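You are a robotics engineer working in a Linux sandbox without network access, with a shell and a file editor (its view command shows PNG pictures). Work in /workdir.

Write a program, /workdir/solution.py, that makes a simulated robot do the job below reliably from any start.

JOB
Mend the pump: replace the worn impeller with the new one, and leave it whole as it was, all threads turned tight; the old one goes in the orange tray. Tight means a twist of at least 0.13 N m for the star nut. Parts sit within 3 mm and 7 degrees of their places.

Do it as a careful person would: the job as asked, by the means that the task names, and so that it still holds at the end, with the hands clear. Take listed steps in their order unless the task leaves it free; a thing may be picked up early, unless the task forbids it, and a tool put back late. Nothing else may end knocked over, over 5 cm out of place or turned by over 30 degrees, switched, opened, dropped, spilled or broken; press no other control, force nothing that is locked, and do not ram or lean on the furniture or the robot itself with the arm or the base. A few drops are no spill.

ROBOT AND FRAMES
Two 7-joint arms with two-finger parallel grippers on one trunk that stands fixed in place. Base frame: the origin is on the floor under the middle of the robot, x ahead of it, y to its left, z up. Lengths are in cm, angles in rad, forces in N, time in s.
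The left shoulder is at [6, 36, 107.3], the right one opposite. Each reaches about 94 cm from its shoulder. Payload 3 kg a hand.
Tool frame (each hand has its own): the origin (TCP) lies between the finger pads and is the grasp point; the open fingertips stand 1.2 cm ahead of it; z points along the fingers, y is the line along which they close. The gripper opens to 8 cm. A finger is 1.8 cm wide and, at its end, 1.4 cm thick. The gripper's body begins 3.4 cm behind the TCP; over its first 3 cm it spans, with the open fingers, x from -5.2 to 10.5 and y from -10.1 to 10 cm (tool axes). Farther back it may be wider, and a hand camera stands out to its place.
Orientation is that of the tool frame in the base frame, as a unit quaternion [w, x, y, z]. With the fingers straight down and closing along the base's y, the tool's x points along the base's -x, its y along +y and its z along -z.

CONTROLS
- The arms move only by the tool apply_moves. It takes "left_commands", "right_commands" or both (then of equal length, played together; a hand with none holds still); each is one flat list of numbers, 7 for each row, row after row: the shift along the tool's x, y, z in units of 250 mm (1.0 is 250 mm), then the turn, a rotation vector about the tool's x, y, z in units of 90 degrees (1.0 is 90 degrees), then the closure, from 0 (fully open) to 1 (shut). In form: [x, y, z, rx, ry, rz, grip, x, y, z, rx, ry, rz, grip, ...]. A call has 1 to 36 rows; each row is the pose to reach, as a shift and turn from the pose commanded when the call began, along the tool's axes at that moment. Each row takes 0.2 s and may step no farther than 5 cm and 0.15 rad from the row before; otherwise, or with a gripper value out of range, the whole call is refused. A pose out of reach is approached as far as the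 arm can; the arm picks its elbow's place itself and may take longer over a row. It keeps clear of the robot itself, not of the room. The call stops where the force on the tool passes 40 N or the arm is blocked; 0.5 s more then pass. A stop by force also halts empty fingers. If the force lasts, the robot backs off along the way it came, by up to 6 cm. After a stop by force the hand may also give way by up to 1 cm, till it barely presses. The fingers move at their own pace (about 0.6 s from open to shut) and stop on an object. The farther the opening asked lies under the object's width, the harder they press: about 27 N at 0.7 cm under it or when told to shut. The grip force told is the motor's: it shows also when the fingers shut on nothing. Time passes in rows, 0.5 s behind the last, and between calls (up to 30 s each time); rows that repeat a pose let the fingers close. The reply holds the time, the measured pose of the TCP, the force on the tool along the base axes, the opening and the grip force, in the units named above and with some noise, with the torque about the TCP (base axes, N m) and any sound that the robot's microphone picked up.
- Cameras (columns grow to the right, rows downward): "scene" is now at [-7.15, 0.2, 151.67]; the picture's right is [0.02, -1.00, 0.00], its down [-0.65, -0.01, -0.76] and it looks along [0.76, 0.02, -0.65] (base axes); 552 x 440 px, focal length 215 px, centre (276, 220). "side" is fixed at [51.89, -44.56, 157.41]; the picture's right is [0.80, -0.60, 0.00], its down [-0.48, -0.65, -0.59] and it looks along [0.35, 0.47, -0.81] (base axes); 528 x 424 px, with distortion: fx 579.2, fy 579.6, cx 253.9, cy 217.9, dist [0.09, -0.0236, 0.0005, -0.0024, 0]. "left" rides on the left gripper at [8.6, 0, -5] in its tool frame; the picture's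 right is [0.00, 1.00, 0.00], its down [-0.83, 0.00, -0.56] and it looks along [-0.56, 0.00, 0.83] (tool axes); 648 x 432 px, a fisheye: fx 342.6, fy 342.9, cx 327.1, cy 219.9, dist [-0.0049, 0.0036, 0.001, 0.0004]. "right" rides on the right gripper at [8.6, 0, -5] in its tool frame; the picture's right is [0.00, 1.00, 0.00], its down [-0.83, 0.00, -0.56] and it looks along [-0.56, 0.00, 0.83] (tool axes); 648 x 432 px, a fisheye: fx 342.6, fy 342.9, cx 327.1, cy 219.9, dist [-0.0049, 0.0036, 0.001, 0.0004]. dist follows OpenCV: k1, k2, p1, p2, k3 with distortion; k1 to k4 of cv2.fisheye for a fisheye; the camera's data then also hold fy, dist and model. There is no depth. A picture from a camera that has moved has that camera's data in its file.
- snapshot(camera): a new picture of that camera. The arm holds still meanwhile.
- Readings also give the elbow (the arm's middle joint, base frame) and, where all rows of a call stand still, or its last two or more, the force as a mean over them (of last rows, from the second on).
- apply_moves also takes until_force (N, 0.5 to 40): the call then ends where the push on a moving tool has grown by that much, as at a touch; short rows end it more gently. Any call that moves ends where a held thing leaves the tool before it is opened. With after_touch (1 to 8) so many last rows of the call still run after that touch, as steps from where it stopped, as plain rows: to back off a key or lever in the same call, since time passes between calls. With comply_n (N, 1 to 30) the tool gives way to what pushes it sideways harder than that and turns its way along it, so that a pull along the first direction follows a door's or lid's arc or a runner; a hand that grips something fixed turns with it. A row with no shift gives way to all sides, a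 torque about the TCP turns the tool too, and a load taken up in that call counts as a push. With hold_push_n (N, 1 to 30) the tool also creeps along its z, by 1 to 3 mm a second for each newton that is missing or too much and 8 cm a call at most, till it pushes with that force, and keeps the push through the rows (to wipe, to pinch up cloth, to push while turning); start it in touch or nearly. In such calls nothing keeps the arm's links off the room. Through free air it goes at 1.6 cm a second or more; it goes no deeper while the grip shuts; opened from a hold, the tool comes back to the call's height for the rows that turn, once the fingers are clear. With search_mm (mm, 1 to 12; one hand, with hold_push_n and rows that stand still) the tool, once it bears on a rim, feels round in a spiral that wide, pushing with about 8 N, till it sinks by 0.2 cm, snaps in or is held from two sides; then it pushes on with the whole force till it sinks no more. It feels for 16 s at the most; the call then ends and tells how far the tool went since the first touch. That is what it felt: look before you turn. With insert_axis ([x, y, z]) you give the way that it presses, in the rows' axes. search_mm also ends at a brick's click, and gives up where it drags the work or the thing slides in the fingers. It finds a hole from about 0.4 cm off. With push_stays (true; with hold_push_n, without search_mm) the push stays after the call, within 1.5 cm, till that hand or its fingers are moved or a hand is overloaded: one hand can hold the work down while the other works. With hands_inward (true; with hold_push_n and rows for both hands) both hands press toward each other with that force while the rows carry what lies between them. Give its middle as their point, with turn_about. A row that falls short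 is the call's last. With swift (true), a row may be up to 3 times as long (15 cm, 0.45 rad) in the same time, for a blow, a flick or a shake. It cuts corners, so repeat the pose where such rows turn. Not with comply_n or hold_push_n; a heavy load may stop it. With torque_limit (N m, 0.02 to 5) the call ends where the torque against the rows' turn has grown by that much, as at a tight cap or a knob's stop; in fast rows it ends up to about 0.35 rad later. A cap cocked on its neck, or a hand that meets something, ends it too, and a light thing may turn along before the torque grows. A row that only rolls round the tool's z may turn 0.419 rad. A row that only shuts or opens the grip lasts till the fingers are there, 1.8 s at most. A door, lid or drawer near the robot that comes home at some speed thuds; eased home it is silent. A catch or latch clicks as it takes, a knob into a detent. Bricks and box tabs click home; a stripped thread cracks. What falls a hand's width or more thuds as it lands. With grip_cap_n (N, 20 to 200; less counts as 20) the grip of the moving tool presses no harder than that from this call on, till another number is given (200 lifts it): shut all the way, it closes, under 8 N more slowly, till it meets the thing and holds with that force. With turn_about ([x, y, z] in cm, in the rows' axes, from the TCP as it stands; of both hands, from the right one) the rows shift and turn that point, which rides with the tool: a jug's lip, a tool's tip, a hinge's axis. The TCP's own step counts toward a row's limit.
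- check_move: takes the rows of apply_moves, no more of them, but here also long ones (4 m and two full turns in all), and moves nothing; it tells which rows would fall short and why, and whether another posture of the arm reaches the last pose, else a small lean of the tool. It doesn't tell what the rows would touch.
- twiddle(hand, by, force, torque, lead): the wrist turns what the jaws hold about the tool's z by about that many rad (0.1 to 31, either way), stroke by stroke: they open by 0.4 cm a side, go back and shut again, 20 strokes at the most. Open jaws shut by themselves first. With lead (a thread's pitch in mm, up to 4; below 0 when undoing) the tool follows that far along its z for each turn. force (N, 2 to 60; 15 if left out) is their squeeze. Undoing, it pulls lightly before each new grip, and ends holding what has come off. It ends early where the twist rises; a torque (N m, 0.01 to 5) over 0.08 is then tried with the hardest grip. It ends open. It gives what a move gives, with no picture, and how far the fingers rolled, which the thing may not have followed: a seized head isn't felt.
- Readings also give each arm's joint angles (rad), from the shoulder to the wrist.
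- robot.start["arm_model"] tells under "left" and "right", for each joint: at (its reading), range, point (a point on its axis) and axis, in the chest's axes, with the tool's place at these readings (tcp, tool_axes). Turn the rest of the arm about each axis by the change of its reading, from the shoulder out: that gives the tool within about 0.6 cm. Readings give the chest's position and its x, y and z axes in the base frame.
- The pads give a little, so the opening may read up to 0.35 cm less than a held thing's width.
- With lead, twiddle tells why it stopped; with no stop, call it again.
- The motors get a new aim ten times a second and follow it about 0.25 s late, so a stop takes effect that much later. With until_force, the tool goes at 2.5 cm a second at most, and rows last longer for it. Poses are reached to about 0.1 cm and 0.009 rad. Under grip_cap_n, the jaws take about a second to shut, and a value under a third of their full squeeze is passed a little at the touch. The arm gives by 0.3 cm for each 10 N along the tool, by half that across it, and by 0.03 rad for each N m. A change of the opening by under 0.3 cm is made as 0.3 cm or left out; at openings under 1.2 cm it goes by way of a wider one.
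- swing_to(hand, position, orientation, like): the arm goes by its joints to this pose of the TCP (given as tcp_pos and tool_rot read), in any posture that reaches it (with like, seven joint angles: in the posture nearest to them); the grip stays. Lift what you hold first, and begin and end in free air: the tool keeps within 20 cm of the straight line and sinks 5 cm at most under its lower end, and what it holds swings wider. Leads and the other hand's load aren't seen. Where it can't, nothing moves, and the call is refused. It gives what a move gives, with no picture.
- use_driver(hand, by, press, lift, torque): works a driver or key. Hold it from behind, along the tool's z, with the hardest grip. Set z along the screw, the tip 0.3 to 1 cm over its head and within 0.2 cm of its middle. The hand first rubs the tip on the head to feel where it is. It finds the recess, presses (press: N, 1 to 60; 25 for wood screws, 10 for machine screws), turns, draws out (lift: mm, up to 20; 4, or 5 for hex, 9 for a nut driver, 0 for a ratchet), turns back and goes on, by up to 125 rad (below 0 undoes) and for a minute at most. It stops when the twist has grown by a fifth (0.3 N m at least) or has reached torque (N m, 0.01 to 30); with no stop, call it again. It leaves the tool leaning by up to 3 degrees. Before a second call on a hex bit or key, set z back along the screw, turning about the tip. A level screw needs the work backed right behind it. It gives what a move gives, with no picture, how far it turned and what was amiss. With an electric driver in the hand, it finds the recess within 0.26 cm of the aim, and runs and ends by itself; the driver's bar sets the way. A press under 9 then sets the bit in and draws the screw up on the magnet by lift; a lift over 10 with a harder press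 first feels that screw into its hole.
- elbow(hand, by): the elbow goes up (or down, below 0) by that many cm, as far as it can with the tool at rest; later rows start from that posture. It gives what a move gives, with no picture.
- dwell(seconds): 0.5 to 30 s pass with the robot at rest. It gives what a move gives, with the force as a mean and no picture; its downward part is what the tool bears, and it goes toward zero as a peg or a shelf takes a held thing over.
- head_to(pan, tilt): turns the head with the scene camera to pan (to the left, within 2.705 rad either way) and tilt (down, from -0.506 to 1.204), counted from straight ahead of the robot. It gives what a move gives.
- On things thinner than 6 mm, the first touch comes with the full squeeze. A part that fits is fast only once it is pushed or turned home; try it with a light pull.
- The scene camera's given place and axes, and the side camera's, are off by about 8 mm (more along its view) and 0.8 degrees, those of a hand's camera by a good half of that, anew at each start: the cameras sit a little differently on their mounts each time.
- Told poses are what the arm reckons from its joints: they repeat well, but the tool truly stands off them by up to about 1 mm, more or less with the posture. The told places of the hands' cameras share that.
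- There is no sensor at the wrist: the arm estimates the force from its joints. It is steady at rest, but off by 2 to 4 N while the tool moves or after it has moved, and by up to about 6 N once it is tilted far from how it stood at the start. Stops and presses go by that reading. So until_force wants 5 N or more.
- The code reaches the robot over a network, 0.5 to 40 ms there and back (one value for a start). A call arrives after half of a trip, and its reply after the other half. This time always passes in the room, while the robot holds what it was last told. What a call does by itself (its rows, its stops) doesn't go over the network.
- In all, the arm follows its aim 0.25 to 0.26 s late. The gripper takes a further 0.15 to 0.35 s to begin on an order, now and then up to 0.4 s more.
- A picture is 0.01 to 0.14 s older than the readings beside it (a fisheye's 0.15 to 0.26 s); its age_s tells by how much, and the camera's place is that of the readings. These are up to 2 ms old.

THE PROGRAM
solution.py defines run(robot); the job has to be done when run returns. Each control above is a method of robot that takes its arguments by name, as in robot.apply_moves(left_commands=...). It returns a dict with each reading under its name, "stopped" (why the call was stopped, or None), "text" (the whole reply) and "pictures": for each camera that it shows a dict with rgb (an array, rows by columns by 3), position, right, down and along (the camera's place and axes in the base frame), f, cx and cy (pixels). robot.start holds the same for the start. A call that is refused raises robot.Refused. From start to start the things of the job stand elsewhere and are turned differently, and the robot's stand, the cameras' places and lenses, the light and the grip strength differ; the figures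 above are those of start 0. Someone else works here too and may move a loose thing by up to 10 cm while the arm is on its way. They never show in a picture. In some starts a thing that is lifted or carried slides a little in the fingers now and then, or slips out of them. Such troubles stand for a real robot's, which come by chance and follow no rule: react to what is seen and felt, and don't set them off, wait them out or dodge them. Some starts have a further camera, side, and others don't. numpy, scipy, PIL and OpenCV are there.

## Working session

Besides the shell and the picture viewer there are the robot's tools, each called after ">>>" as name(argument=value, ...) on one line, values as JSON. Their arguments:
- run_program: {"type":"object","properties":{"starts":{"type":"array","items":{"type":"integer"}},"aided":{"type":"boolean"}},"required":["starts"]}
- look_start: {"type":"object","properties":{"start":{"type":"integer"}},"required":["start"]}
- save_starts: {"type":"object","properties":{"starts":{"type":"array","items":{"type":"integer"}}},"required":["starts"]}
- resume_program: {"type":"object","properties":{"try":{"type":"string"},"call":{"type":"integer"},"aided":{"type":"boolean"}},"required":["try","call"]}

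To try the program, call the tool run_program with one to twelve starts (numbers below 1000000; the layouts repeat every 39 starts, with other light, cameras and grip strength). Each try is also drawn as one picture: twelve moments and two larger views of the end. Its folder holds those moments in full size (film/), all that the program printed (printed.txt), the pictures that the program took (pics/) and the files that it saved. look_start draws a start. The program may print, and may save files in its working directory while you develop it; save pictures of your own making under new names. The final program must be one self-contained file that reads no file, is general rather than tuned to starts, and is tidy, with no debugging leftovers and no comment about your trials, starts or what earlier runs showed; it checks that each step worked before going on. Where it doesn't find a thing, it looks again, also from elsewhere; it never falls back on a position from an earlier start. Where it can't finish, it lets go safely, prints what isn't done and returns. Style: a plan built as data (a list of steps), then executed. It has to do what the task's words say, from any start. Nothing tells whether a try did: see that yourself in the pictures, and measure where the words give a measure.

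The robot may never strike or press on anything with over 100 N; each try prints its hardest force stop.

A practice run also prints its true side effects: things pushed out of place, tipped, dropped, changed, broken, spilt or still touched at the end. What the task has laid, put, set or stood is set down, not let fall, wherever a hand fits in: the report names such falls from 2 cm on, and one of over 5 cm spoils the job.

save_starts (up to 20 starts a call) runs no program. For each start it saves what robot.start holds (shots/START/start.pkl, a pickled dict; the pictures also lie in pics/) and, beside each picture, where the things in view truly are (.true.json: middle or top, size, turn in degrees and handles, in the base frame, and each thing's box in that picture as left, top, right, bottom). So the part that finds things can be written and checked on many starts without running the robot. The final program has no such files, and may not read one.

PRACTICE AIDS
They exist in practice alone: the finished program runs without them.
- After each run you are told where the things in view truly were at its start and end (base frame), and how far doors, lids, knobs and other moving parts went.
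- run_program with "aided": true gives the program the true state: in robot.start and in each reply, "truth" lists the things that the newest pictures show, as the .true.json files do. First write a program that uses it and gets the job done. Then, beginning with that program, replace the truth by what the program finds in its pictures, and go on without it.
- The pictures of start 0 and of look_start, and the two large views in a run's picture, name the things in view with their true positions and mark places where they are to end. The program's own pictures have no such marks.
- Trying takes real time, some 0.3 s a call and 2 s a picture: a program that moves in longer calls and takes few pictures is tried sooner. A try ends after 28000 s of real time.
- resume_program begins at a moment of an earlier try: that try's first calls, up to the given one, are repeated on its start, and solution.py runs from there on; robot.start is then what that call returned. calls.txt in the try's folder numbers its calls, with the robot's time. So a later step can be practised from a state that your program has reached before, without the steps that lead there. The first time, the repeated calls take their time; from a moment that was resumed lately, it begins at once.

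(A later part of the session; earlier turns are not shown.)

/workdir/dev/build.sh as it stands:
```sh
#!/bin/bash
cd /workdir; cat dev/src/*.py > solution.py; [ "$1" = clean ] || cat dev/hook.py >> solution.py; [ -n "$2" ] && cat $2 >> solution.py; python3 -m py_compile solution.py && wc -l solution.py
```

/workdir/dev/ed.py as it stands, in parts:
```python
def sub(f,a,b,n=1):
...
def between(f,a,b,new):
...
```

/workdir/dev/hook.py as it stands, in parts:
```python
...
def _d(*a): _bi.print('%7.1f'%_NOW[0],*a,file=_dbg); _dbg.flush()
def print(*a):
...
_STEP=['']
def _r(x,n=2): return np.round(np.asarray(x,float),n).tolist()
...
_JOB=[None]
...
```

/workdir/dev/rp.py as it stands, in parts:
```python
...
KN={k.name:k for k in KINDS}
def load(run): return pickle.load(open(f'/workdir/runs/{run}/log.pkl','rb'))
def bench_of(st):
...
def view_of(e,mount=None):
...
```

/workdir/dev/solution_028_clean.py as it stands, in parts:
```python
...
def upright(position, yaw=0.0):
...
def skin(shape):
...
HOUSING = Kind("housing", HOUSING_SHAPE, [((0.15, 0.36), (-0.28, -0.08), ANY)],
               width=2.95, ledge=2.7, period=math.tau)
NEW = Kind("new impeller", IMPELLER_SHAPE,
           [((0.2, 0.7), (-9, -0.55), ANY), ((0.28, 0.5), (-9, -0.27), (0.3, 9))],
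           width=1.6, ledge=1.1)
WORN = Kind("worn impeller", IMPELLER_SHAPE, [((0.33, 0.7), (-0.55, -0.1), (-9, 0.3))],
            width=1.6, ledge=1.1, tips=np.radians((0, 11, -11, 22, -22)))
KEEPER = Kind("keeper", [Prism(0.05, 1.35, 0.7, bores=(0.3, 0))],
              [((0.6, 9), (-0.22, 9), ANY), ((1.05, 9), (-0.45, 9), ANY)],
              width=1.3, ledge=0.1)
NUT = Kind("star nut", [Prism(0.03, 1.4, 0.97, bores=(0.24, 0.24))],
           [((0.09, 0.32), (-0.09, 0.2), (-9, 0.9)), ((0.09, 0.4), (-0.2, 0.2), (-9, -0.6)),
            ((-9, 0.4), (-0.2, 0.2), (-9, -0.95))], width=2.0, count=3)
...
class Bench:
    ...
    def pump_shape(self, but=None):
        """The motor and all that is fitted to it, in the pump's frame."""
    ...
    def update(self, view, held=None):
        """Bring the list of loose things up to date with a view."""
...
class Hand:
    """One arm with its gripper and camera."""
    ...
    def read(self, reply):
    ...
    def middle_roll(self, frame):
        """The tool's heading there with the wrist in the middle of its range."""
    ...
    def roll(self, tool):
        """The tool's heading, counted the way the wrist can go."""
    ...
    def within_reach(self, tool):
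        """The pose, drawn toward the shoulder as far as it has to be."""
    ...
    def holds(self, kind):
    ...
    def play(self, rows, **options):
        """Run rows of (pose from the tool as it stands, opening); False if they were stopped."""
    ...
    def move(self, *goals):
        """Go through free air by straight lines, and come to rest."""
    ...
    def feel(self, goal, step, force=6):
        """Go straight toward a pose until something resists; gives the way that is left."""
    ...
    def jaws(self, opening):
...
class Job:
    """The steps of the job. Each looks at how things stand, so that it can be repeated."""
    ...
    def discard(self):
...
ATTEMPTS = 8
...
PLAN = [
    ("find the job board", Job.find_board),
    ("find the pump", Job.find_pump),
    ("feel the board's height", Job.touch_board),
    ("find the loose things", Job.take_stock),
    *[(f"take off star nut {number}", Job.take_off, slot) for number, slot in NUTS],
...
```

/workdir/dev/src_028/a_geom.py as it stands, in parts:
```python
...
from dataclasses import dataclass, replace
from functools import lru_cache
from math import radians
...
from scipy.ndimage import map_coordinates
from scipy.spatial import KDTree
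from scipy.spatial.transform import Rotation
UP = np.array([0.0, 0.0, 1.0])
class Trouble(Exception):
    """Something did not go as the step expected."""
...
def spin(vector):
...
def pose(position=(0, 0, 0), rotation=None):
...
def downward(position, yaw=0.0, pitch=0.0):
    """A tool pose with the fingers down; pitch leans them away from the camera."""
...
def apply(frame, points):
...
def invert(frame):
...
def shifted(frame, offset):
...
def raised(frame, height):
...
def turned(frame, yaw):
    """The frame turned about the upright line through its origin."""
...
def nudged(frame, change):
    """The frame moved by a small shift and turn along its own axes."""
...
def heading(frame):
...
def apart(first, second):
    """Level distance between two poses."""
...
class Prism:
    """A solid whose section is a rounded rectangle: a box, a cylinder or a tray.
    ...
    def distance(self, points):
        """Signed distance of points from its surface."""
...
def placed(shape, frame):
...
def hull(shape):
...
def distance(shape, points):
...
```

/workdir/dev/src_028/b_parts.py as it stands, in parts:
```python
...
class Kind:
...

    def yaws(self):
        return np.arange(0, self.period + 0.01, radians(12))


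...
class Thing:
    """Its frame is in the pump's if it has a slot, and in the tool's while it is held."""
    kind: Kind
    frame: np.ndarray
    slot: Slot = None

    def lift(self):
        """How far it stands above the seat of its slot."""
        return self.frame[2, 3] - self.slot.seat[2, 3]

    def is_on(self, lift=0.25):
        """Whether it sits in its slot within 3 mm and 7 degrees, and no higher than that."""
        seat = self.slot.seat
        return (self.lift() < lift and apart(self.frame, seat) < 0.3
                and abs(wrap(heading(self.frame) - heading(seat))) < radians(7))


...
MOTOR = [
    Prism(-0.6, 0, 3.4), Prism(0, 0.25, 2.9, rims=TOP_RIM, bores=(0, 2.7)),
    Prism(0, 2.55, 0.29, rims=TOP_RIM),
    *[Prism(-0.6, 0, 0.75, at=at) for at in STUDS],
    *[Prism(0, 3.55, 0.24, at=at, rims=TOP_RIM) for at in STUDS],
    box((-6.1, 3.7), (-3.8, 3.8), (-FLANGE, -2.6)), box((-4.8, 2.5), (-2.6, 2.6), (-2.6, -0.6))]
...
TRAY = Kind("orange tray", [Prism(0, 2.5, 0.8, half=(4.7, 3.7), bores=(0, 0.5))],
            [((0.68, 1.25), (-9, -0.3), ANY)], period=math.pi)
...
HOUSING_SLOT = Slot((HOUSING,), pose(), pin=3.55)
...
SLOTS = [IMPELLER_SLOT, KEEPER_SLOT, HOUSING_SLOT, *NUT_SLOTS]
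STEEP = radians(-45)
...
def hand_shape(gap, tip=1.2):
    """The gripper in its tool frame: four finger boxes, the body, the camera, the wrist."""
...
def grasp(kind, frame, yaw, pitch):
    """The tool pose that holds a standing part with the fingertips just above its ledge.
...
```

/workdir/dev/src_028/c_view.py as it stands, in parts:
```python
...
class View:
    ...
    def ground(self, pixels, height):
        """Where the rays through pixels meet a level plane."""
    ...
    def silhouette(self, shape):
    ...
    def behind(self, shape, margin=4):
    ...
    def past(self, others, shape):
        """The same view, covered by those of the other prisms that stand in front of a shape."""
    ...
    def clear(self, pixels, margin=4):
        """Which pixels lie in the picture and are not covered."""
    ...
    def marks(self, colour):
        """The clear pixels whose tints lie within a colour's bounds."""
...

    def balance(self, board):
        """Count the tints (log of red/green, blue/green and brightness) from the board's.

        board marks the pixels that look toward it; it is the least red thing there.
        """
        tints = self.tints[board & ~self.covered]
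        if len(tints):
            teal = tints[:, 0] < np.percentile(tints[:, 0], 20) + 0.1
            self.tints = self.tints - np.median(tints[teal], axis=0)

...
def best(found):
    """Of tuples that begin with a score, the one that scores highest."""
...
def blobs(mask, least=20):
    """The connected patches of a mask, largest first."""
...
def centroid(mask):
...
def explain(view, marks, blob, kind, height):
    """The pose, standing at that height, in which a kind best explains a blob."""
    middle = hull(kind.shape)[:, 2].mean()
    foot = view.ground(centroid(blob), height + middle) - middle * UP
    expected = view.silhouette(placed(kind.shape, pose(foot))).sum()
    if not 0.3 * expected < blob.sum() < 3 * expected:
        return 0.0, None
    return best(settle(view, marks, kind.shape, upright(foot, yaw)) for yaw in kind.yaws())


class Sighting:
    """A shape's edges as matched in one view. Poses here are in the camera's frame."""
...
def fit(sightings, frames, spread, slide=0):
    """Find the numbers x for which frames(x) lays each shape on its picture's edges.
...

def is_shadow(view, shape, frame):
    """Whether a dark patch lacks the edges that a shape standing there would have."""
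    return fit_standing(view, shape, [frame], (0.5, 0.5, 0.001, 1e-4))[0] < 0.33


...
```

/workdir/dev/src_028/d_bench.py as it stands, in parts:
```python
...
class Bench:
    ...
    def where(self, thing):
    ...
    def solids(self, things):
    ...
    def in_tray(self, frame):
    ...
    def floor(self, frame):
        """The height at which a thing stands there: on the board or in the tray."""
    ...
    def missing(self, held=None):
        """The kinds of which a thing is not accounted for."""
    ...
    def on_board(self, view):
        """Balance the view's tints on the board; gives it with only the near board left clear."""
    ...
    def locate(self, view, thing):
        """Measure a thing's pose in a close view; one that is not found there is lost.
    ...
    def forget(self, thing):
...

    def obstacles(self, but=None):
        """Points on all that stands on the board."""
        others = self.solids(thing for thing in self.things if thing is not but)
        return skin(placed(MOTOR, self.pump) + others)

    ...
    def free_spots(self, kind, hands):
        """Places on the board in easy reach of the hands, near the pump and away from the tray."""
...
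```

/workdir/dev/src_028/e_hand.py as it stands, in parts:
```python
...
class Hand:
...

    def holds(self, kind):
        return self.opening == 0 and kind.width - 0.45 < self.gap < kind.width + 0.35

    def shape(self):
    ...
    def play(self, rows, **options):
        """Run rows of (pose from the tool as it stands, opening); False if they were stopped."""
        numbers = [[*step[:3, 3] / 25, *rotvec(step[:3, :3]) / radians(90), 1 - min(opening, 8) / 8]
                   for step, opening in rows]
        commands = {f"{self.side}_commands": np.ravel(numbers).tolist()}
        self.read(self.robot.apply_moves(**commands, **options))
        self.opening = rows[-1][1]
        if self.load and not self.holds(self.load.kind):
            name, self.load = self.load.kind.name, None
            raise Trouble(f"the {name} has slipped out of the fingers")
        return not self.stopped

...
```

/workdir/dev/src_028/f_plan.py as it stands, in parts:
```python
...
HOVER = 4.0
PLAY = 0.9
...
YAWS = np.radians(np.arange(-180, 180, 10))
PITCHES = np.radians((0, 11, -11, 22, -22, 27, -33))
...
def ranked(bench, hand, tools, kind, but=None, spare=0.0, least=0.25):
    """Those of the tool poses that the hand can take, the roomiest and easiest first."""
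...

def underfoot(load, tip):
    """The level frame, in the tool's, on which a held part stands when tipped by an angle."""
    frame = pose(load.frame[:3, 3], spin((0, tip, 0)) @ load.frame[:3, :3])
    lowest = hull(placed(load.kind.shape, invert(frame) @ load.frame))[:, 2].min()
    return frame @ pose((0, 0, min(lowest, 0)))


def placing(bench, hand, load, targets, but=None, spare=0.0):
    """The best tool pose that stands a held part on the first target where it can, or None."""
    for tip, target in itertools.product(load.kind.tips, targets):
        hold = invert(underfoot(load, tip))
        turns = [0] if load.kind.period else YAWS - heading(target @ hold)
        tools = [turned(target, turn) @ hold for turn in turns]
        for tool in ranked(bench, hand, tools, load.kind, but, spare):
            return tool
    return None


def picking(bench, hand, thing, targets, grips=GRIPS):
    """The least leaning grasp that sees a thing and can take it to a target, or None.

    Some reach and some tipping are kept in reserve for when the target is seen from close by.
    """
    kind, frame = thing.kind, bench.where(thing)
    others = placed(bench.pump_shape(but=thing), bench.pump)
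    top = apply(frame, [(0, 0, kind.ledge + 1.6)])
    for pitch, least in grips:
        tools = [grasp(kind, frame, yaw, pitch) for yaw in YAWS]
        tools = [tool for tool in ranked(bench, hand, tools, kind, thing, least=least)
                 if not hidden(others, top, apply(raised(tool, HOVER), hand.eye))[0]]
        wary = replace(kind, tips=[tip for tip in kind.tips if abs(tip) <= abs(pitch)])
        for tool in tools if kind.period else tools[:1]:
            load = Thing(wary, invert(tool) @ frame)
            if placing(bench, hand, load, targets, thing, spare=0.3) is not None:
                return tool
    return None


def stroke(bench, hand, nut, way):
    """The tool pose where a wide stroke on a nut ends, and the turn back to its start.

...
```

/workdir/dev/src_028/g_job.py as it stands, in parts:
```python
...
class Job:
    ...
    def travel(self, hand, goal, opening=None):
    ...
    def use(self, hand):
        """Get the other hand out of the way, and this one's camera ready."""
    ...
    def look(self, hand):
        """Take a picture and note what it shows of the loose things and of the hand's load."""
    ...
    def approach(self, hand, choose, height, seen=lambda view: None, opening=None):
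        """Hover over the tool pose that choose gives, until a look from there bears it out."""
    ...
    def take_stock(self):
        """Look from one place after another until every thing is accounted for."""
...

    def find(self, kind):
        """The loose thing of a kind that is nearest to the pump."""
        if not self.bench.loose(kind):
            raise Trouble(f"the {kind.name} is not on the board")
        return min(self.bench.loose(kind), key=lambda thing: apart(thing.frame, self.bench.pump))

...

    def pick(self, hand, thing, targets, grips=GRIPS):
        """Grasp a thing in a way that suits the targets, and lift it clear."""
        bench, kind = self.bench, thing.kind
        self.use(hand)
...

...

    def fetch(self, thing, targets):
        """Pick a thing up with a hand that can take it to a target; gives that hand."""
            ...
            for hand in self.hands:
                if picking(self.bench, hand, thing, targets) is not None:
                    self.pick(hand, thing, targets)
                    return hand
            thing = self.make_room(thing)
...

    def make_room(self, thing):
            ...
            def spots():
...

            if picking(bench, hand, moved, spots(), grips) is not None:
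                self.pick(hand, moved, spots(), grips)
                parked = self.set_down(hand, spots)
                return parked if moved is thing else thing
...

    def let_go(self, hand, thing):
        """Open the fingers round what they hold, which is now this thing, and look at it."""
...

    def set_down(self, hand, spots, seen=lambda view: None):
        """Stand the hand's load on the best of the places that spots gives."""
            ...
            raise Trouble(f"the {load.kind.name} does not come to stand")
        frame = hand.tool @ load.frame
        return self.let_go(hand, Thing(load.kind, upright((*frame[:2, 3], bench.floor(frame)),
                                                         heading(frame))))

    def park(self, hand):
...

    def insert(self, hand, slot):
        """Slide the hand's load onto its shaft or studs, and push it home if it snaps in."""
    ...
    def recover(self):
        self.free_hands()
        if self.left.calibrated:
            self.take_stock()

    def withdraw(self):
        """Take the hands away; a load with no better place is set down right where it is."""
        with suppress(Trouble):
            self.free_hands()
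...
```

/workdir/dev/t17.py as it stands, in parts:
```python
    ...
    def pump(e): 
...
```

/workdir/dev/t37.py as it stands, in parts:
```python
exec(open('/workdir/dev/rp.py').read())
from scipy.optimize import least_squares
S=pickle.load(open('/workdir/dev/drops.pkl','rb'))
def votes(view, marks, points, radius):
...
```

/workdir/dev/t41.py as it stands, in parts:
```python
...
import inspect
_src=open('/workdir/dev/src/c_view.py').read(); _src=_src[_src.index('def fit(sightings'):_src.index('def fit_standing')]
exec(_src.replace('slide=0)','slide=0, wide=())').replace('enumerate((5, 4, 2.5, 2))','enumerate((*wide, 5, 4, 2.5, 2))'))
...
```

```bash
cd /workdir; python3 - <<'E'
exec(open('dev/ed.py').read())
sub('a_geom.py','from scipy.spatial import KDTree','from scipy.optimize import least_squares\nfrom scipy.spatial import KDTree')
sub('b_parts.py','''    """Its frame is in the pump's if it has a slot, and in the tool's while it is held."""
    kind: Kind
    frame: np.ndarray
    slot: Slot = None
''','''    """Its frame is in the pump's if it has a slot, and in the tool's while it is held.

    One that has fallen is yet to be stood on the board.
    """
    kind: Kind
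    frame: np.ndarray
    slot: Slot = None
    fallen: bool = False
''')
sub('b_parts.py','''    def yaws(self):
''','''    def middle(self):
        return hull(self.shape)[:, 2].mean() * UP

    def yaws(self):
''')
sub('c_view.py','''    middle = hull(kind.shape)[:, 2].mean()
    foot = view.ground(centroid(blob), height + middle) - middle * UP
''','''    foot = view.ground(centroid(blob), height + kind.middle()[2]) - kind.middle()
''')
sub('c_view.py','''    def balance(self, board):''','''    def votes(self, marks, points, radius):
        """How much more of the picture is marked right at each point than round about it."""
        sums, pixels = cv2.integral(marks.astype(np.uint8)), self.pixels(points)
        radii = radius * self.focal[0] / np.linalg.norm(points - self.camera[:3, 3], axis=1)

        def share(half):
            (left, top), (right, bottom) = (
                np.clip(np.round(pixels + side * half[:, None]), 0, self.size).astype(int).T
                for side in (-1, 1))
            marked = sums[bottom, right] - sums[top, right] - sums[bottom, left] + sums[top, left]
            return marked / (2 * half) ** 2

        return share(0.7 * radii) - share(1.8 * radii)

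    def balance(self, board):''')
sub('c_view.py','''def is_shadow(''','''def tumbled(views, kind, place):
    """Poses of a part near a place, at all tilts, each drawn into the patches of its colour."""
    gaps = []
    for view in views:
        core = view.silhouette([Prism(-1, 1, 1.5, frame=pose(place))])
        patches = [blob for blob in blobs(view.marks(kind.colour) | view.covered) if core[blob].any()]
        gaps.append(cv2.distanceTransform(np.uint8(~np.any([core & False, *patches], axis=0)),
                                          cv2.DIST_L2, 3))
    points = hull(kind.shape) - kind.middle()
    points = points[::len(points) // 60 + 1]
    points -= 0.1 * points / np.linalg.norm(points, axis=1, keepdims=True)

    def strays(x, start):
        moved = apply(nudged(start, x), points)
        return np.concatenate([map_coordinates(gap, view.pixels(moved).T[::-1], order=1, mode="nearest")
                               for view, gap in zip(views, gaps)] + [x * (1, 1, 1, 20, 20, 20)])

    leans = np.radians([(0, 0), (0, 180), *itertools.product(range(0, 360, 30), (45, 90, 135))])
    fits = []
    for lean, yaw in itertools.product(leans, kind.yaws()[::8]):
        start = pose(place, Rotation.from_euler("ZYZ", (*lean, yaw)).as_matrix())
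        found = least_squares(strays, np.zeros(6), args=[start], loss="soft_l1", f_scale=3,
                              x_scale=(1, 1, 1, 0.3, 0.3, 0.3), max_nfev=40)
        fits.append((found.cost, nudged(start, found.x) @ pose(-kind.middle())))
    return [frame for _, frame in sorted(fits, key=lambda pair: pair[0])[:len(leans)]]


def fit_fallen(views, kind, place):
    """Find how a part lies near a place; gives the share found and the pose, upright if in doubt."""
    sightings, fits = [Sighting(view, kind.shape) for view in views], []
    for guess in tumbled(views, kind, place):
        def frames(x):
            return [invert(view.camera) @ shifted(nudged(guess, x[:6]), slack)
                    for view, slack in zip(views, x[6:].reshape(-1, 3))]

        x, shares = fit(sightings, frames, [0.5] * 3 + [0.2] * 3 + [0.03] * 3 * len(views))
        frame, counts = nudged(guess, x[:6]), [len(sighting.points) for sighting in sightings]
        found = np.dot(shares, counts)
        fits.append((found - sum(counts) / 2 + 7 * frame[2, 2], found / max(sum(counts), 100), frame))
    return best(fits)[1:]


def is_shadow(''')
sub('d_bench.py','''    def obstacles(self, but=None):''','''    def likely_places(self, views, kind):
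        """Points above the board where several views show the colour of a missing part."""
        radius = np.ptp(hull(kind.shape), axis=0).min() / 2 + 0.1
        steps = [np.arange(-half, half, 0.5) for half in self.board.half] + [np.arange(0.5, 11, 0.5)]
        points = apply(self.board.frame, np.stack(np.meshgrid(*steps), axis=-1).reshape(-1, 3))
        points = points[distance(self.clutter(), points) > 0.3]
        alike = self.solids(thing for thing in self.things if thing.kind is kind)
        votes = [view.votes(view.behind(alike, 1).marks(kind.colour), points, radius) for view in views]
        scores = np.sort(votes, axis=0)[-3:].mean(axis=0)
        for _ in range(3):
            place = points[scores.argmax()]
            scores *= np.linalg.norm(points - place, axis=1) > 2 * radius + 1
            yield place

    def fallen_at(self, views, kind, place):
        """The part that several views show near a place, however it lies, or None."""
        core = [Prism(-0.3, 0.3, 0.5, frame=pose(place))]
        share, frame = fit_fallen([view.past(self.clutter(), core) for view in views], kind, place)
        if share < 0.58 or distance(self.clutter(), apply(frame, kind.middle())) < -0.3:
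            return None
        standing = frame[2, 2] > 0.985 and (frame[2, 3] < self.floor(frame) + 0.5 or any(
            kind in slot.kinds and apart(frame, self.pump @ slot.seat) < 0.4 for slot in SLOTS))
        return Thing(kind, frame, fallen=not standing)

    def clutter(self):
        """The solid things on the board."""
        return placed(MOTOR, self.pump) + self.solids(
            thing for thing in self.things if thing.kind is not TRAY)

    def obstacles(self, but=None):''')
between('f_plan.py','def underfoot(','def picking(','''def underfoot(load, tip):
    """The level frame, in the tool's, on which a held part stands when tipped by an angle."""
    frame = pose(load.frame[:3, 3], spin((0, tip, 0)) @ load.frame[:3, :3])
    corners = hull(placed(load.kind.shape, load.frame) + hand_shape(load.kind.width)[:2])
    return frame @ pose((0, 0, min(apply(invert(frame), corners)[:, 2].min(), 0)))


def least_tip(load):
    """How far a held part stays tipped when the tool pitches as far as it can near the board."""
    pitch = math.atan2(-load.frame[0, 2], -load.frame[2, 2])
    return np.clip(pitch, STEEP, PITCHES.max()) - pitch


def placing(bench, hand, load, targets, but=None, spare=0.0):
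    """The best tool pose that stands a held part on the first target where it can, or None."""
    for tip, target in itertools.product([least_tip(load)] if load.fallen else load.kind.tips, targets):
        hold = invert(underfoot(load, tip))
        turns = [0] if load.kind.period and not load.fallen else YAWS - heading(target @ hold)
        tools = [turned(target, turn) @ hold for turn in turns]
        for tool in ranked(bench, hand, tools, load.kind, but, spare):
            return tool
    return None


def righting(bench, hand, thing):
    """The grasp on a fallen part from which the hand can stand it most nearly upright, or None.

    A plain cylinder is taken across its middle, any other part above its ledge.
    """
    kind, frame = thing.kind, thing.frame
    base = frame if len(kind.shape) > 1 else pose(apply(frame, kind.middle()) - kind.middle())
    tools = [base @ grasp(kind, pose(), radians(yaw), pitch)
             for pitch in (*PITCHES, STEEP) for yaw in range(0, 360, 5)]
    tools = [tool for tool in tools if tool[2, 2] < -0.68
             and max(abs(tool[:3, 1] @ UP), abs(tool[:3, 1] @ frame[:3, 2])) < 0.05]
    return min(ranked(bench, hand, tools, kind, thing, least=0.1), default=None,
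               key=lambda tool: max(abs(least_tip(Thing(kind, invert(tool) @ frame))), 0.35) // 0.1)


''')
between('g_job.py','    def pick(self','    def fetch(self','''    def pick(self, hand, thing, choose):
        """Grasp a thing in the way that choose gives, and lift it clear."""
        bench, kind = self.bench, thing.kind
        self.use(hand)
        tool = self.approach(hand, choose, HOVER,
                             lambda view: thing.fallen or bench.locate(view, thing), kind.width + PLAY)
        if hand.feel(tool, 0.5, force=8) > 0.25:
            raise Trouble(f"the fingers met something above the {kind.name}")
        hand.move(tool)
        self.grip(hand, thing)
        frame = invert(hand.tool) @ bench.where(thing)
        frame[1, 3] = 0
        if thing.slot or thing.fallen:
            self.pull_off(hand, thing)
        bench.forget(thing)
        hand.load, hand.firm = Thing(kind, frame, fallen=thing.fallen), True
        hand.move(raised(hand.tool, 0 if thing.slot else 1.5))

    def grip(self, hand, thing):
        hand.jaws(0)
        if not hand.holds(thing.kind):
            self.bench.forget(thing)
            raise Trouble(f"the fingers missed the {thing.kind.name}")

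    def pull_off(self, hand, thing):
        """Draw a part off its shaft or studs, and back if the pump's weight comes with it."""
        start, unloaded = hand.tool, hand.upthrust
        way = thing.frame[:3, 2] if thing.frame[2, 2] > 0.25 else UP
        for length in (1.0, (thing.slot or HOUSING_SLOT).pin + 0.8):
            if hand.feel(shifted(start, length * way), 0.3, force=14) > 0.4 \\
                    or hand.upthrust < unloaded - 7.5:
                hand.feel(start, 0.3, force=14)
                raise Trouble(f"the {thing.kind.name} does not come off")

''')
sub('g_job.py','''                if picking(self.bench, hand, thing, targets) is not None:
                    self.pick(hand, thing, targets)
''','''                choose = partial(picking, self.bench, hand, thing, targets)
                if choose() is not None:
                    self.pick(hand, thing, choose)
''')
sub('g_job.py','''            if picking(bench, hand, moved, spots(), grips) is not None:
                self.pick(hand, moved, spots(), grips)
''','''            choose = partial(picking, bench, hand, moved, spots(), grips)
            if choose() is not None:
                self.pick(hand, moved, choose)
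''')
sub('a_geom.py','import lru_cache','import lru_cache, partial')
between('g_job.py','    def let_go(self','    def set_down(self','''    def release(self, hand):
        width, hand.load = hand.load.kind.width, None
        hand.jaws(width + PLAY)
        hand.move(raised(hand.tool, HOVER))

    def let_go(self, hand, thing):
        """Open the fingers round what they hold, which is now this thing, and look at it."""
        self.bench.things.append(thing)
        self.release(hand)
        view = self.look(hand)
        if thing.slot or not self.bench.in_tray(thing.frame):
            self.bench.locate(view, thing)
        return thing

''')
sub('g_job.py','''        frame = hand.tool @ load.frame
        return self.let_go(''','''        if load.fallen:
            return self.release(hand)
        frame = hand.tool @ load.frame
        return self.let_go(''')
sub('g_job.py','''    def find(self, kind):''','''    def look_round(self, place):
        """Views of a place from four sides."""
        hand, views = self.left, []
        above = (*place[:2], max(place[2], self.bench.level + 2) + 13)
        for turn in np.radians((135, 45, -45, -135)):
            tool = downward(above, hand.middle_roll(pose(above)) + turn) @ pose((3, 0, 0))
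            self.travel(hand, hand.within_reach(tool), opening=8)
            views.append(hand.look())
            self.bench.on_board(views[-1])
        return views

    def hunt(self, kind):
        """A missing part, however it lies near where a hand last worked, or None."""
        bench = self.bench
        x, y, _ = max(self.hands, key=lambda hand: apart(hand.tool, hand.rest)).tool[:3, 3]
        self.use(self.left)
        places = bench.likely_places(self.look_round((x, y, bench.level + 6)), kind)
        found = (bench.fallen_at(self.look_round(place), kind, place) for place in places)
        return next(filter(None, found), None)

    def find(self, kind):''')
sub('g_job.py','''    def insert(self, hand, slot):''','''    def stand_up(self, kind):
        """If a missing part has toppled or lies on the pump, stand it on the board by stages."""
        bench = self.bench
        for _ in range(5):
            thing = self.hunt(kind)
            hands = [hand for hand in self.hands
                     if thing and thing.fallen and righting(bench, hand, thing) is not None]
            if not hands:
                return
            bench.things.append(thing)
            try:
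                self.pick(hands[0], thing, partial(righting, bench, hands[0], thing))
            finally:
                bench.forget(thing)
            self.park(hands[0])

    def insert(self, hand, slot):''')
sub('g_job.py','''        if self.left.calibrated:
            self.take_stock()
''','''        if self.left.calibrated:
            for kind in self.bench.missing():
                if kind is not TRAY:
                    self.stand_up(kind)
            self.take_stock()
''')
E
cat > dev/t43.py <<'E'
exec(open('/workdir/dev/rp.py').read())
S=pickle.load(open('/workdir/dev/drops.pkl','rb'))
def tilt(f): return math.degrees(math.acos(np.clip(f[2,2],-1,1)))
class R: pass
def hands_of(run):
    st=load(run)['start']; r=R(); r.start=dict(st); r.start['pictures']={s:{'position':apply(pose(st[s+'_tcp_pos'],Rotation.from_quat(np.roll(st[s+'_tool_rot'],-1)).as_matrix()),(8.6,0,-5))} for s in ('left','right')}
    return [Hand(r,s) for s in ('left','right')]
_ff=fit_fallen
def fit_fallen(*a):
    r=_ff(*a); print('sh%.2f t%.0f'%(r[0],tilt(r[1])),end=' '); return r
for k in map(int,sys.argv[1:]):
    s=S[k]; b=bench_of(s['pics'][4]['state']); kind=KN[s['name']]; c=np.array(s['seen']['centre']); vs=[]
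    for e in s['pics']:
        v,h=view_of(e); b.on_board(v); vs.append(v)
    P=list(b.likely_places(vs[1:5],kind)); print(k,s['name'][:4],s['seen']['tilt'],[round(float(np.linalg.norm(p-c)),1) for p in P],end=' ')
    p=min(P,key=lambda q:np.linalg.norm(q-c)); t=time.time(); th=b.fallen_at(vs[5:],kind,p); print(th and th.fallen,'%.0fs'%(time.time()-t),end=' ')
    if th and th.fallen:
        b.things.append(th)
        for h in hands_of(s['run']):
            tool=righting(b,h,th)
            if tool is None: print(h.side[0],None,end=' '); continue
            ld=Thing(kind,invert(tool)@th.frame,fallen=True); b.forget(th); pl=placing(b,h,ld,b.free_spots(kind,[h])); b.things.append(th)
            pit=lambda T: math.degrees(math.atan2(-T[2,0],-T[2,2]))
            print(h.side[0],'pitch %.0f'%pit(tool),pl is not None and '-> %.0f tilt %.0f z %.2f low %.2f'%(pit(pl),tilt(pl@ld.frame),pl[2,3]-b.level,hull(placed(kind.shape,pl@ld.frame))[:,2].min()-b.level),end='; ')
    print(flush=True)
E
export OMP_NUM_THREADS=1 OPENBLAS_NUM_THREADS=1; python3 dev/t43.py 18 3 5 6 9 12 15 17 4 16 > /tmp/a.txt 2>&1 & python3 dev/t43.py 35 19 21 25 30 33 39 22 34 > /tmp/b.txt 2>&1; wait; cat /tmp/a.txt /tmp/b.txt
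```

```text
18 hous 24 [2.9, 4.4, 29.6] sh0.91 t24 True 43s l pitch -21 -> -45 tilt 0 z 4.43 low 0.00; r None 
3 star 90 [1.0, 13.0, 14.1] sh0.77 t88 True 9s l pitch -22 -> -45 tilt 65 z 2.07 low -0.00; r pitch -22 -> -45 tilt 65 z 2.07 low -0.00; 
5 star 180 [0.4, 8.2, 5.0] sh0.57 t4 None 9s 
6 star 90 [0.4, 14.7, 18.7] sh0.87 t90 True 12s l None r None 
9 star 180 [0.8, 13.5, 8.2] sh0.37 t55 None 11s 
12 star 0 [0.5, 10.3, 16.4] sh0.66 t2 True 13s l None r None 
15 keep 180 [0.3, 5.0, 7.7] sh0.96 t180 True 11s l pitch 27 -> -45 tilt 108 z 1.49 low 0.28; r pitch 27 -> -45 tilt 108 z 1.49 low 0.28; 
17 new  0 [1.2, 2.5, 8.8] sh0.47 t57 None 13s 
4 star 0 [0.4, 11.0, 10.6] sh0.69 t3 False 11s 
16 worn 0 [22.4, 21.6, 24.5] sh0.28 t35 None 9s 
35 hous 65 [2.1, 4.0, 28.8] sh0.88 t65 True 36s l pitch 20 -> -45 tilt 0 z 4.43 low 0.00; r None 
19 star 90 [1.0, 7.9, 28.7] sh0.68 t87 True 12s l None r None 
21 star 0 [0.6, 8.2, 9.9] sh0.64 t1 True 8s l pitch 11 -> 11 tilt 0 z 1.60 low 0.03; r None 
25 star 90 [0.5, 10.6, 11.2] sh0.69 t91 True 7s l None r None 
30 star 0 [0.4, 10.7, 11.6] sh0.71 t1 True 13s l pitch 22 -> 23 tilt 0 z 1.70 low 0.03; r pitch 27 -> 27 tilt 1 z 1.73 low 0.00; 
33 keep 0 [0.6, 4.4, 5.0] sh0.84 t1 True 9s l pitch -11 -> -12 tilt 0 z 1.70 low 0.05; r pitch 11 -> 11 tilt 0 z 1.70 low 0.05; 
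39 star 0 [0.7, 11.1, 3.8] sh0.43 t53 None 10s 
22 star 90 [1.2, 28.8, 41.0] sh0.79 t93 True 11s l pitch -22 -> 27 tilt 44 z 1.81 low 0.00; r None 
34 worn 0 [25.2, 23.5, 5.1] sh0.43 t90 None 12s 
```

```bash
cd /workdir; python3 - <<'E'
exec(open('dev/ed.py').read())
sub('c_view.py','''        core = view.silhouette([Prism(-1, 1, 1.5, frame=pose(place))])
        patches = [blob for blob in blobs(view.marks(kind.colour) | view.covered) if core[blob].any()]
        gaps.append(cv2.distanceTransform(np.uint8(~np.any([core & False, *patches], axis=0)),
                                          cv2.DIST_L2, 3))
''','''        _, patches = cv2.connectedComponents(np.uint8(view.marks(kind.colour) | view.covered))
        near = patches[view.silhouette([Prism(-1, 1, 1.5, frame=pose(place))])]
        gaps.append(cv2.distanceTransform(np.uint8(~np.isin(patches, near[near > 0])), cv2.DIST_L2, 3))
''')
between('f_plan.py','def underfoot(','def picking(','''def underfoot(load, axes):
    """The frame with these level axes, in the tool's, down to which a held part can be lowered."""
    frame = pose(load.frame[:3, 3], axes)
    corners = hull(placed(load.kind.shape, load.frame) + hand_shape(load.kind.width)[:2])
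    return frame @ pose((0, 0, min(apply(invert(frame), corners)[:, 2].min(), 0)))


def levelling(frame):
    """Level axes, in the tool's, at the pitch that brings a held frame most nearly upright."""
    pitch = np.clip(math.atan2(-frame[0, 2], -frame[2, 2]), STEEP, PITCHES.max())
    return downward((0, 0, 0), 0, pitch)[:3, :3].T


def placing(bench, hand, load, targets, but=None, spare=0.0):
    """The best tool pose that stands a held part on the first target where it can, or None."""
    tipped = [spin((0, tip, 0)) @ load.frame[:3, :3] for tip in load.kind.tips]
    for axes, target in itertools.product([levelling(load.frame)] if load.fallen else tipped, targets):
        hold = invert(underfoot(load, axes))
        turns = [0] if load.kind.period and not load.fallen else YAWS - heading(target @ hold)
        tools = [turned(target, turn) @ hold for turn in turns]
        for tool in ranked(bench, hand, tools, load.kind, but, spare):
            return tool
    return None


def righting(bench, hand, thing):
    """The grasp on a fallen part from which the hand can stand it most nearly upright, or None.

    A plain cylinder is taken across its middle, any other part above its ledge.
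    """
    def uprightness(tool):
        held = invert(tool) @ frame
        return min(levelling(held)[:, 2] @ held[:3, 2], 0.94)

    kind, frame, grasps = thing.kind, thing.frame, []
    base = frame if len(kind.shape) > 1 else pose(apply(frame, kind.middle()) - kind.middle())
    for pitch in (*PITCHES, STEEP):
        tools = [base @ grasp(kind, pose(), yaw, pitch) for yaw in YAWS]
        grasps += ranked(bench, hand, [tool for tool in tools if tool[2, 2] < -0.68], kind, thing, least=0.1)
    return max(grasps, key=uprightness, default=None)


''')
sub('e_hand.py','''    def holds(self, kind):
        return self.opening == 0 and kind.width - 0.45 < self.gap < kind.width + 0.35
''','''    def holds(self, thing):
        return self.opening == 0 and abs(self.gap + 0.05 - thing.kind.width) < 0.4 + 0.4 * thing.fallen
''')
sub('e_hand.py','self.holds(self.load.kind)','self.holds(self.load)')
sub('g_job.py','hand.holds(thing.kind)','hand.holds(thing)')
E
grep -n "underfoot\|holds(" dev/src/*.py
export OMP_NUM_THREADS=1 OPENBLAS_NUM_THREADS=1; python3 dev/t43.py 18 3 5 6 9 12 15 17 4  > /tmp/a.txt 2>&1 & python3 dev/t43.py 35 19 21 25 30 33 39 22  > /tmp/b.txt 2>&1; wait; cat /tmp/a.txt /tmp/b.txt
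```

```text
dev/src/e_hand.py:59:    def holds(self, thing):
dev/src/e_hand.py:87:        if self.load and not self.holds(self.load):
dev/src/f_plan.py:28:def underfoot(load, axes):
dev/src/f_plan.py:45:        hold = invert(underfoot(load, axes))
dev/src/g_job.py:216:        if not hand.holds(thing):
18 hous 24 [2.9, 4.4, 29.6] sh0.91 t24 True 44s l pitch 23 -> 0 tilt 0 z 4.15 low 0.00; r pitch 21 -> 11 tilt 0 z 4.30 low 0.00; 
3 star 90 [1.0, 13.0, 14.1] sh0.77 t88 True 10s l pitch -11 -> -45 tilt 58 z 1.92 low 0.00; r pitch -11 -> -45 tilt 58 z 1.92 low 0.00; 
5 star 180 [0.4, 8.2, 5.0] sh0.57 t4 None 10s 
6 star 90 [0.4, 14.7, 18.7] sh0.87 t90 True 8s l pitch 0 -> -45 tilt 49 z 1.69 low 0.00; r pitch -11 -> -45 tilt 59 z 1.92 low 0.00; 
9 star 180 [0.8, 13.5, 8.2] sh0.85 t3 False 10s 
12 star 0 [0.5, 10.3, 16.4] sh0.66 t2 True 13s l None r None 
15 keep 180 [0.3, 5.0, 7.7] sh0.96 t180 True 12s l pitch 27 -> -45 tilt 108 z 1.48 low 0.28; r pitch 27 -> -45 tilt 108 z 1.48 low 0.28; 
17 new  0 [1.2, 2.5, 8.8] sh0.47 t57 None 9s 
4 star 0 [0.4, 11.0, 10.6] sh0.70 t2 False 8s 
35 hous 65 [2.1, 4.0, 28.8] sh0.88 t65 True 41s l pitch -40 -> 22 tilt 0 z 4.40 low 0.00; r None 
19 star 90 [1.0, 7.9, 28.7] sh0.71 t87 True 10s l None r None 
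21 star 0 [0.6, 8.2, 9.9] sh0.66 t1 True 11s l pitch 11 -> 11 tilt 1 z 1.60 low 0.01; r None 
25 star 90 [0.5, 10.6, 11.2] sh0.69 t91 True 10s l pitch -45 -> 27 tilt 56 z 1.88 low -0.00; r pitch -45 -> 27 tilt 56 z 1.88 low -0.00; 
30 star 0 [0.4, 10.7, 11.6] sh0.71 t2 True 9s l pitch 0 -> 1 tilt 1 z 1.45 low 0.02; r pitch 0 -> 1 tilt 0 z 1.45 low 0.03; 
33 keep 0 [0.6, 4.4, 5.0] sh0.84 t1 True 10s l pitch 0 -> -1 tilt 0 z 1.55 low 0.05; r pitch 11 -> 11 tilt 1 z 1.70 low 0.04; 
39 star 0 [0.7, 11.1, 3.8] sh0.77 t1 False 11s 
22 star 90 [1.2, 28.8, 41.0] sh0.79 t93 True 9s l pitch 11 -> -45 tilt 40 z 1.64 low 0.00; r None 
```

```bash
cd /workdir; cat > dev/x4.py <<'E'


# staged drops over the pump, whole job
_rng=None; _TODO=set()
_TN={NUT:'star nut',HOUSING:'pump housing',KEEPER:'impeller keeper',NEW:'new impeller',WORN:'worn impeller'}
def print(*a):
    _d('##',*a)
    if a[0].startswith('Not done'): _bi.print(a[0][:40],end='; ')
    elif a[0].startswith('  trouble'):
        if 'slipped' not in a[0] and 'staged' not in a[0]: _bi.print('%.0f(%s)'%(_NOW[0],a[0][11:60].replace('the ','')),end=' ')
    elif not a[0].startswith(' '): _STEP[0]=a[0]
_follow=Hand.follow
def _f(self,path,**o):
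    if _STEP[0] in _TODO and self.load and not self.load.fallen and not o:
        b=_JOB[0].bench; k=self.load.kind; tree=KDTree(skin(placed(b.pump_shape(),b.pump))[:,:2])
        seats=[b.pump@s.seat for s in SLOTS if k in s.kinds]
        near=[i for i,t in enumerate(path) if min(apart(t@self.load.frame,s) for s in seats)>1.2 and tree.query((t@self.load.frame)[:2,3])[0]<(0.6 if k is not HOUSING else 2)]
        if near:
            i=int(_rng.choice(near)); _TODO.discard(_STEP[0]); _follow(self,path[:i+1]); _bi.print('|'+k.name[:4],end=' ')
            self.play([(np.eye(4),k.width+0.7)])
    return _follow(self,path,**o)
Hand.follow=_f
_hunt=Job.hunt
def _h(self,kind):
    th=_hunt(self,kind); b=self.bench
    c=[t for t in _TRUTH[0] if t['name']==_TN[kind] and not any(o.kind is kind and np.linalg.norm(b.where(o)[:2,3]-t['centre'][:2])<1.2 for o in b.things)]
    s='%s/%s'%('%.0f'%math.degrees(math.acos(min(th.frame[2,2],1)))+'f'*th.fallen if th else None, '%d@%.0f'%(c[0]['tilt'],c[0]['centre'][2]) if c else '-')
    _d('HUNT',kind.name,s,th and _r(apply(th.frame,kind.middle())),c); _bi.print(s,end=' '); return th
Job.hunt=_h
_DONE=[]
def _topple(job):
    if _DONE: return
    _DONE.append(1); b,h=job.bench,job.left; nut=job.find(NUT)
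    job.pick(h,nut,partial(picking,b,h,nut,b.free_spots(NUT,[h]),[(PITCHES.max(),0.25)]))
    h.load.fallen=True; h.load.frame=pose(apply(h.load.frame,NUT.middle()),spin((0,-math.pi/2,0))@h.load.frame[:3,:3])@pose(-NUT.middle())
    if levelling(h.load.frame)[0,2]<0: h.load.frame=h.load.frame@pose(2*NUT.middle(),spin((math.pi,0,0)))
    _bi.print('|topple',end=' '); job.park(h); raise Trouble('staged')
def _arm(job):
    global _rng
    _rng=np.random.default_rng(int(abs(job.robot.start['left_tcp_pos'][0])*100))
    _TODO.update(['take off star nut 2',_rng.choice(['pull off the keeper','press on the keeper']),_rng.choice(['take off the housing','put on the housing'])])
PLAN.insert(5,('topple',_topple)); PLAN.insert(0,('arm',_arm)); ATTEMPTS=3
PLAN[:]=[p for p in PLAN if 'again' not in p[0]]
E
dev/build.sh dev dev/x4.py
```

```text
1817 solution.py
```

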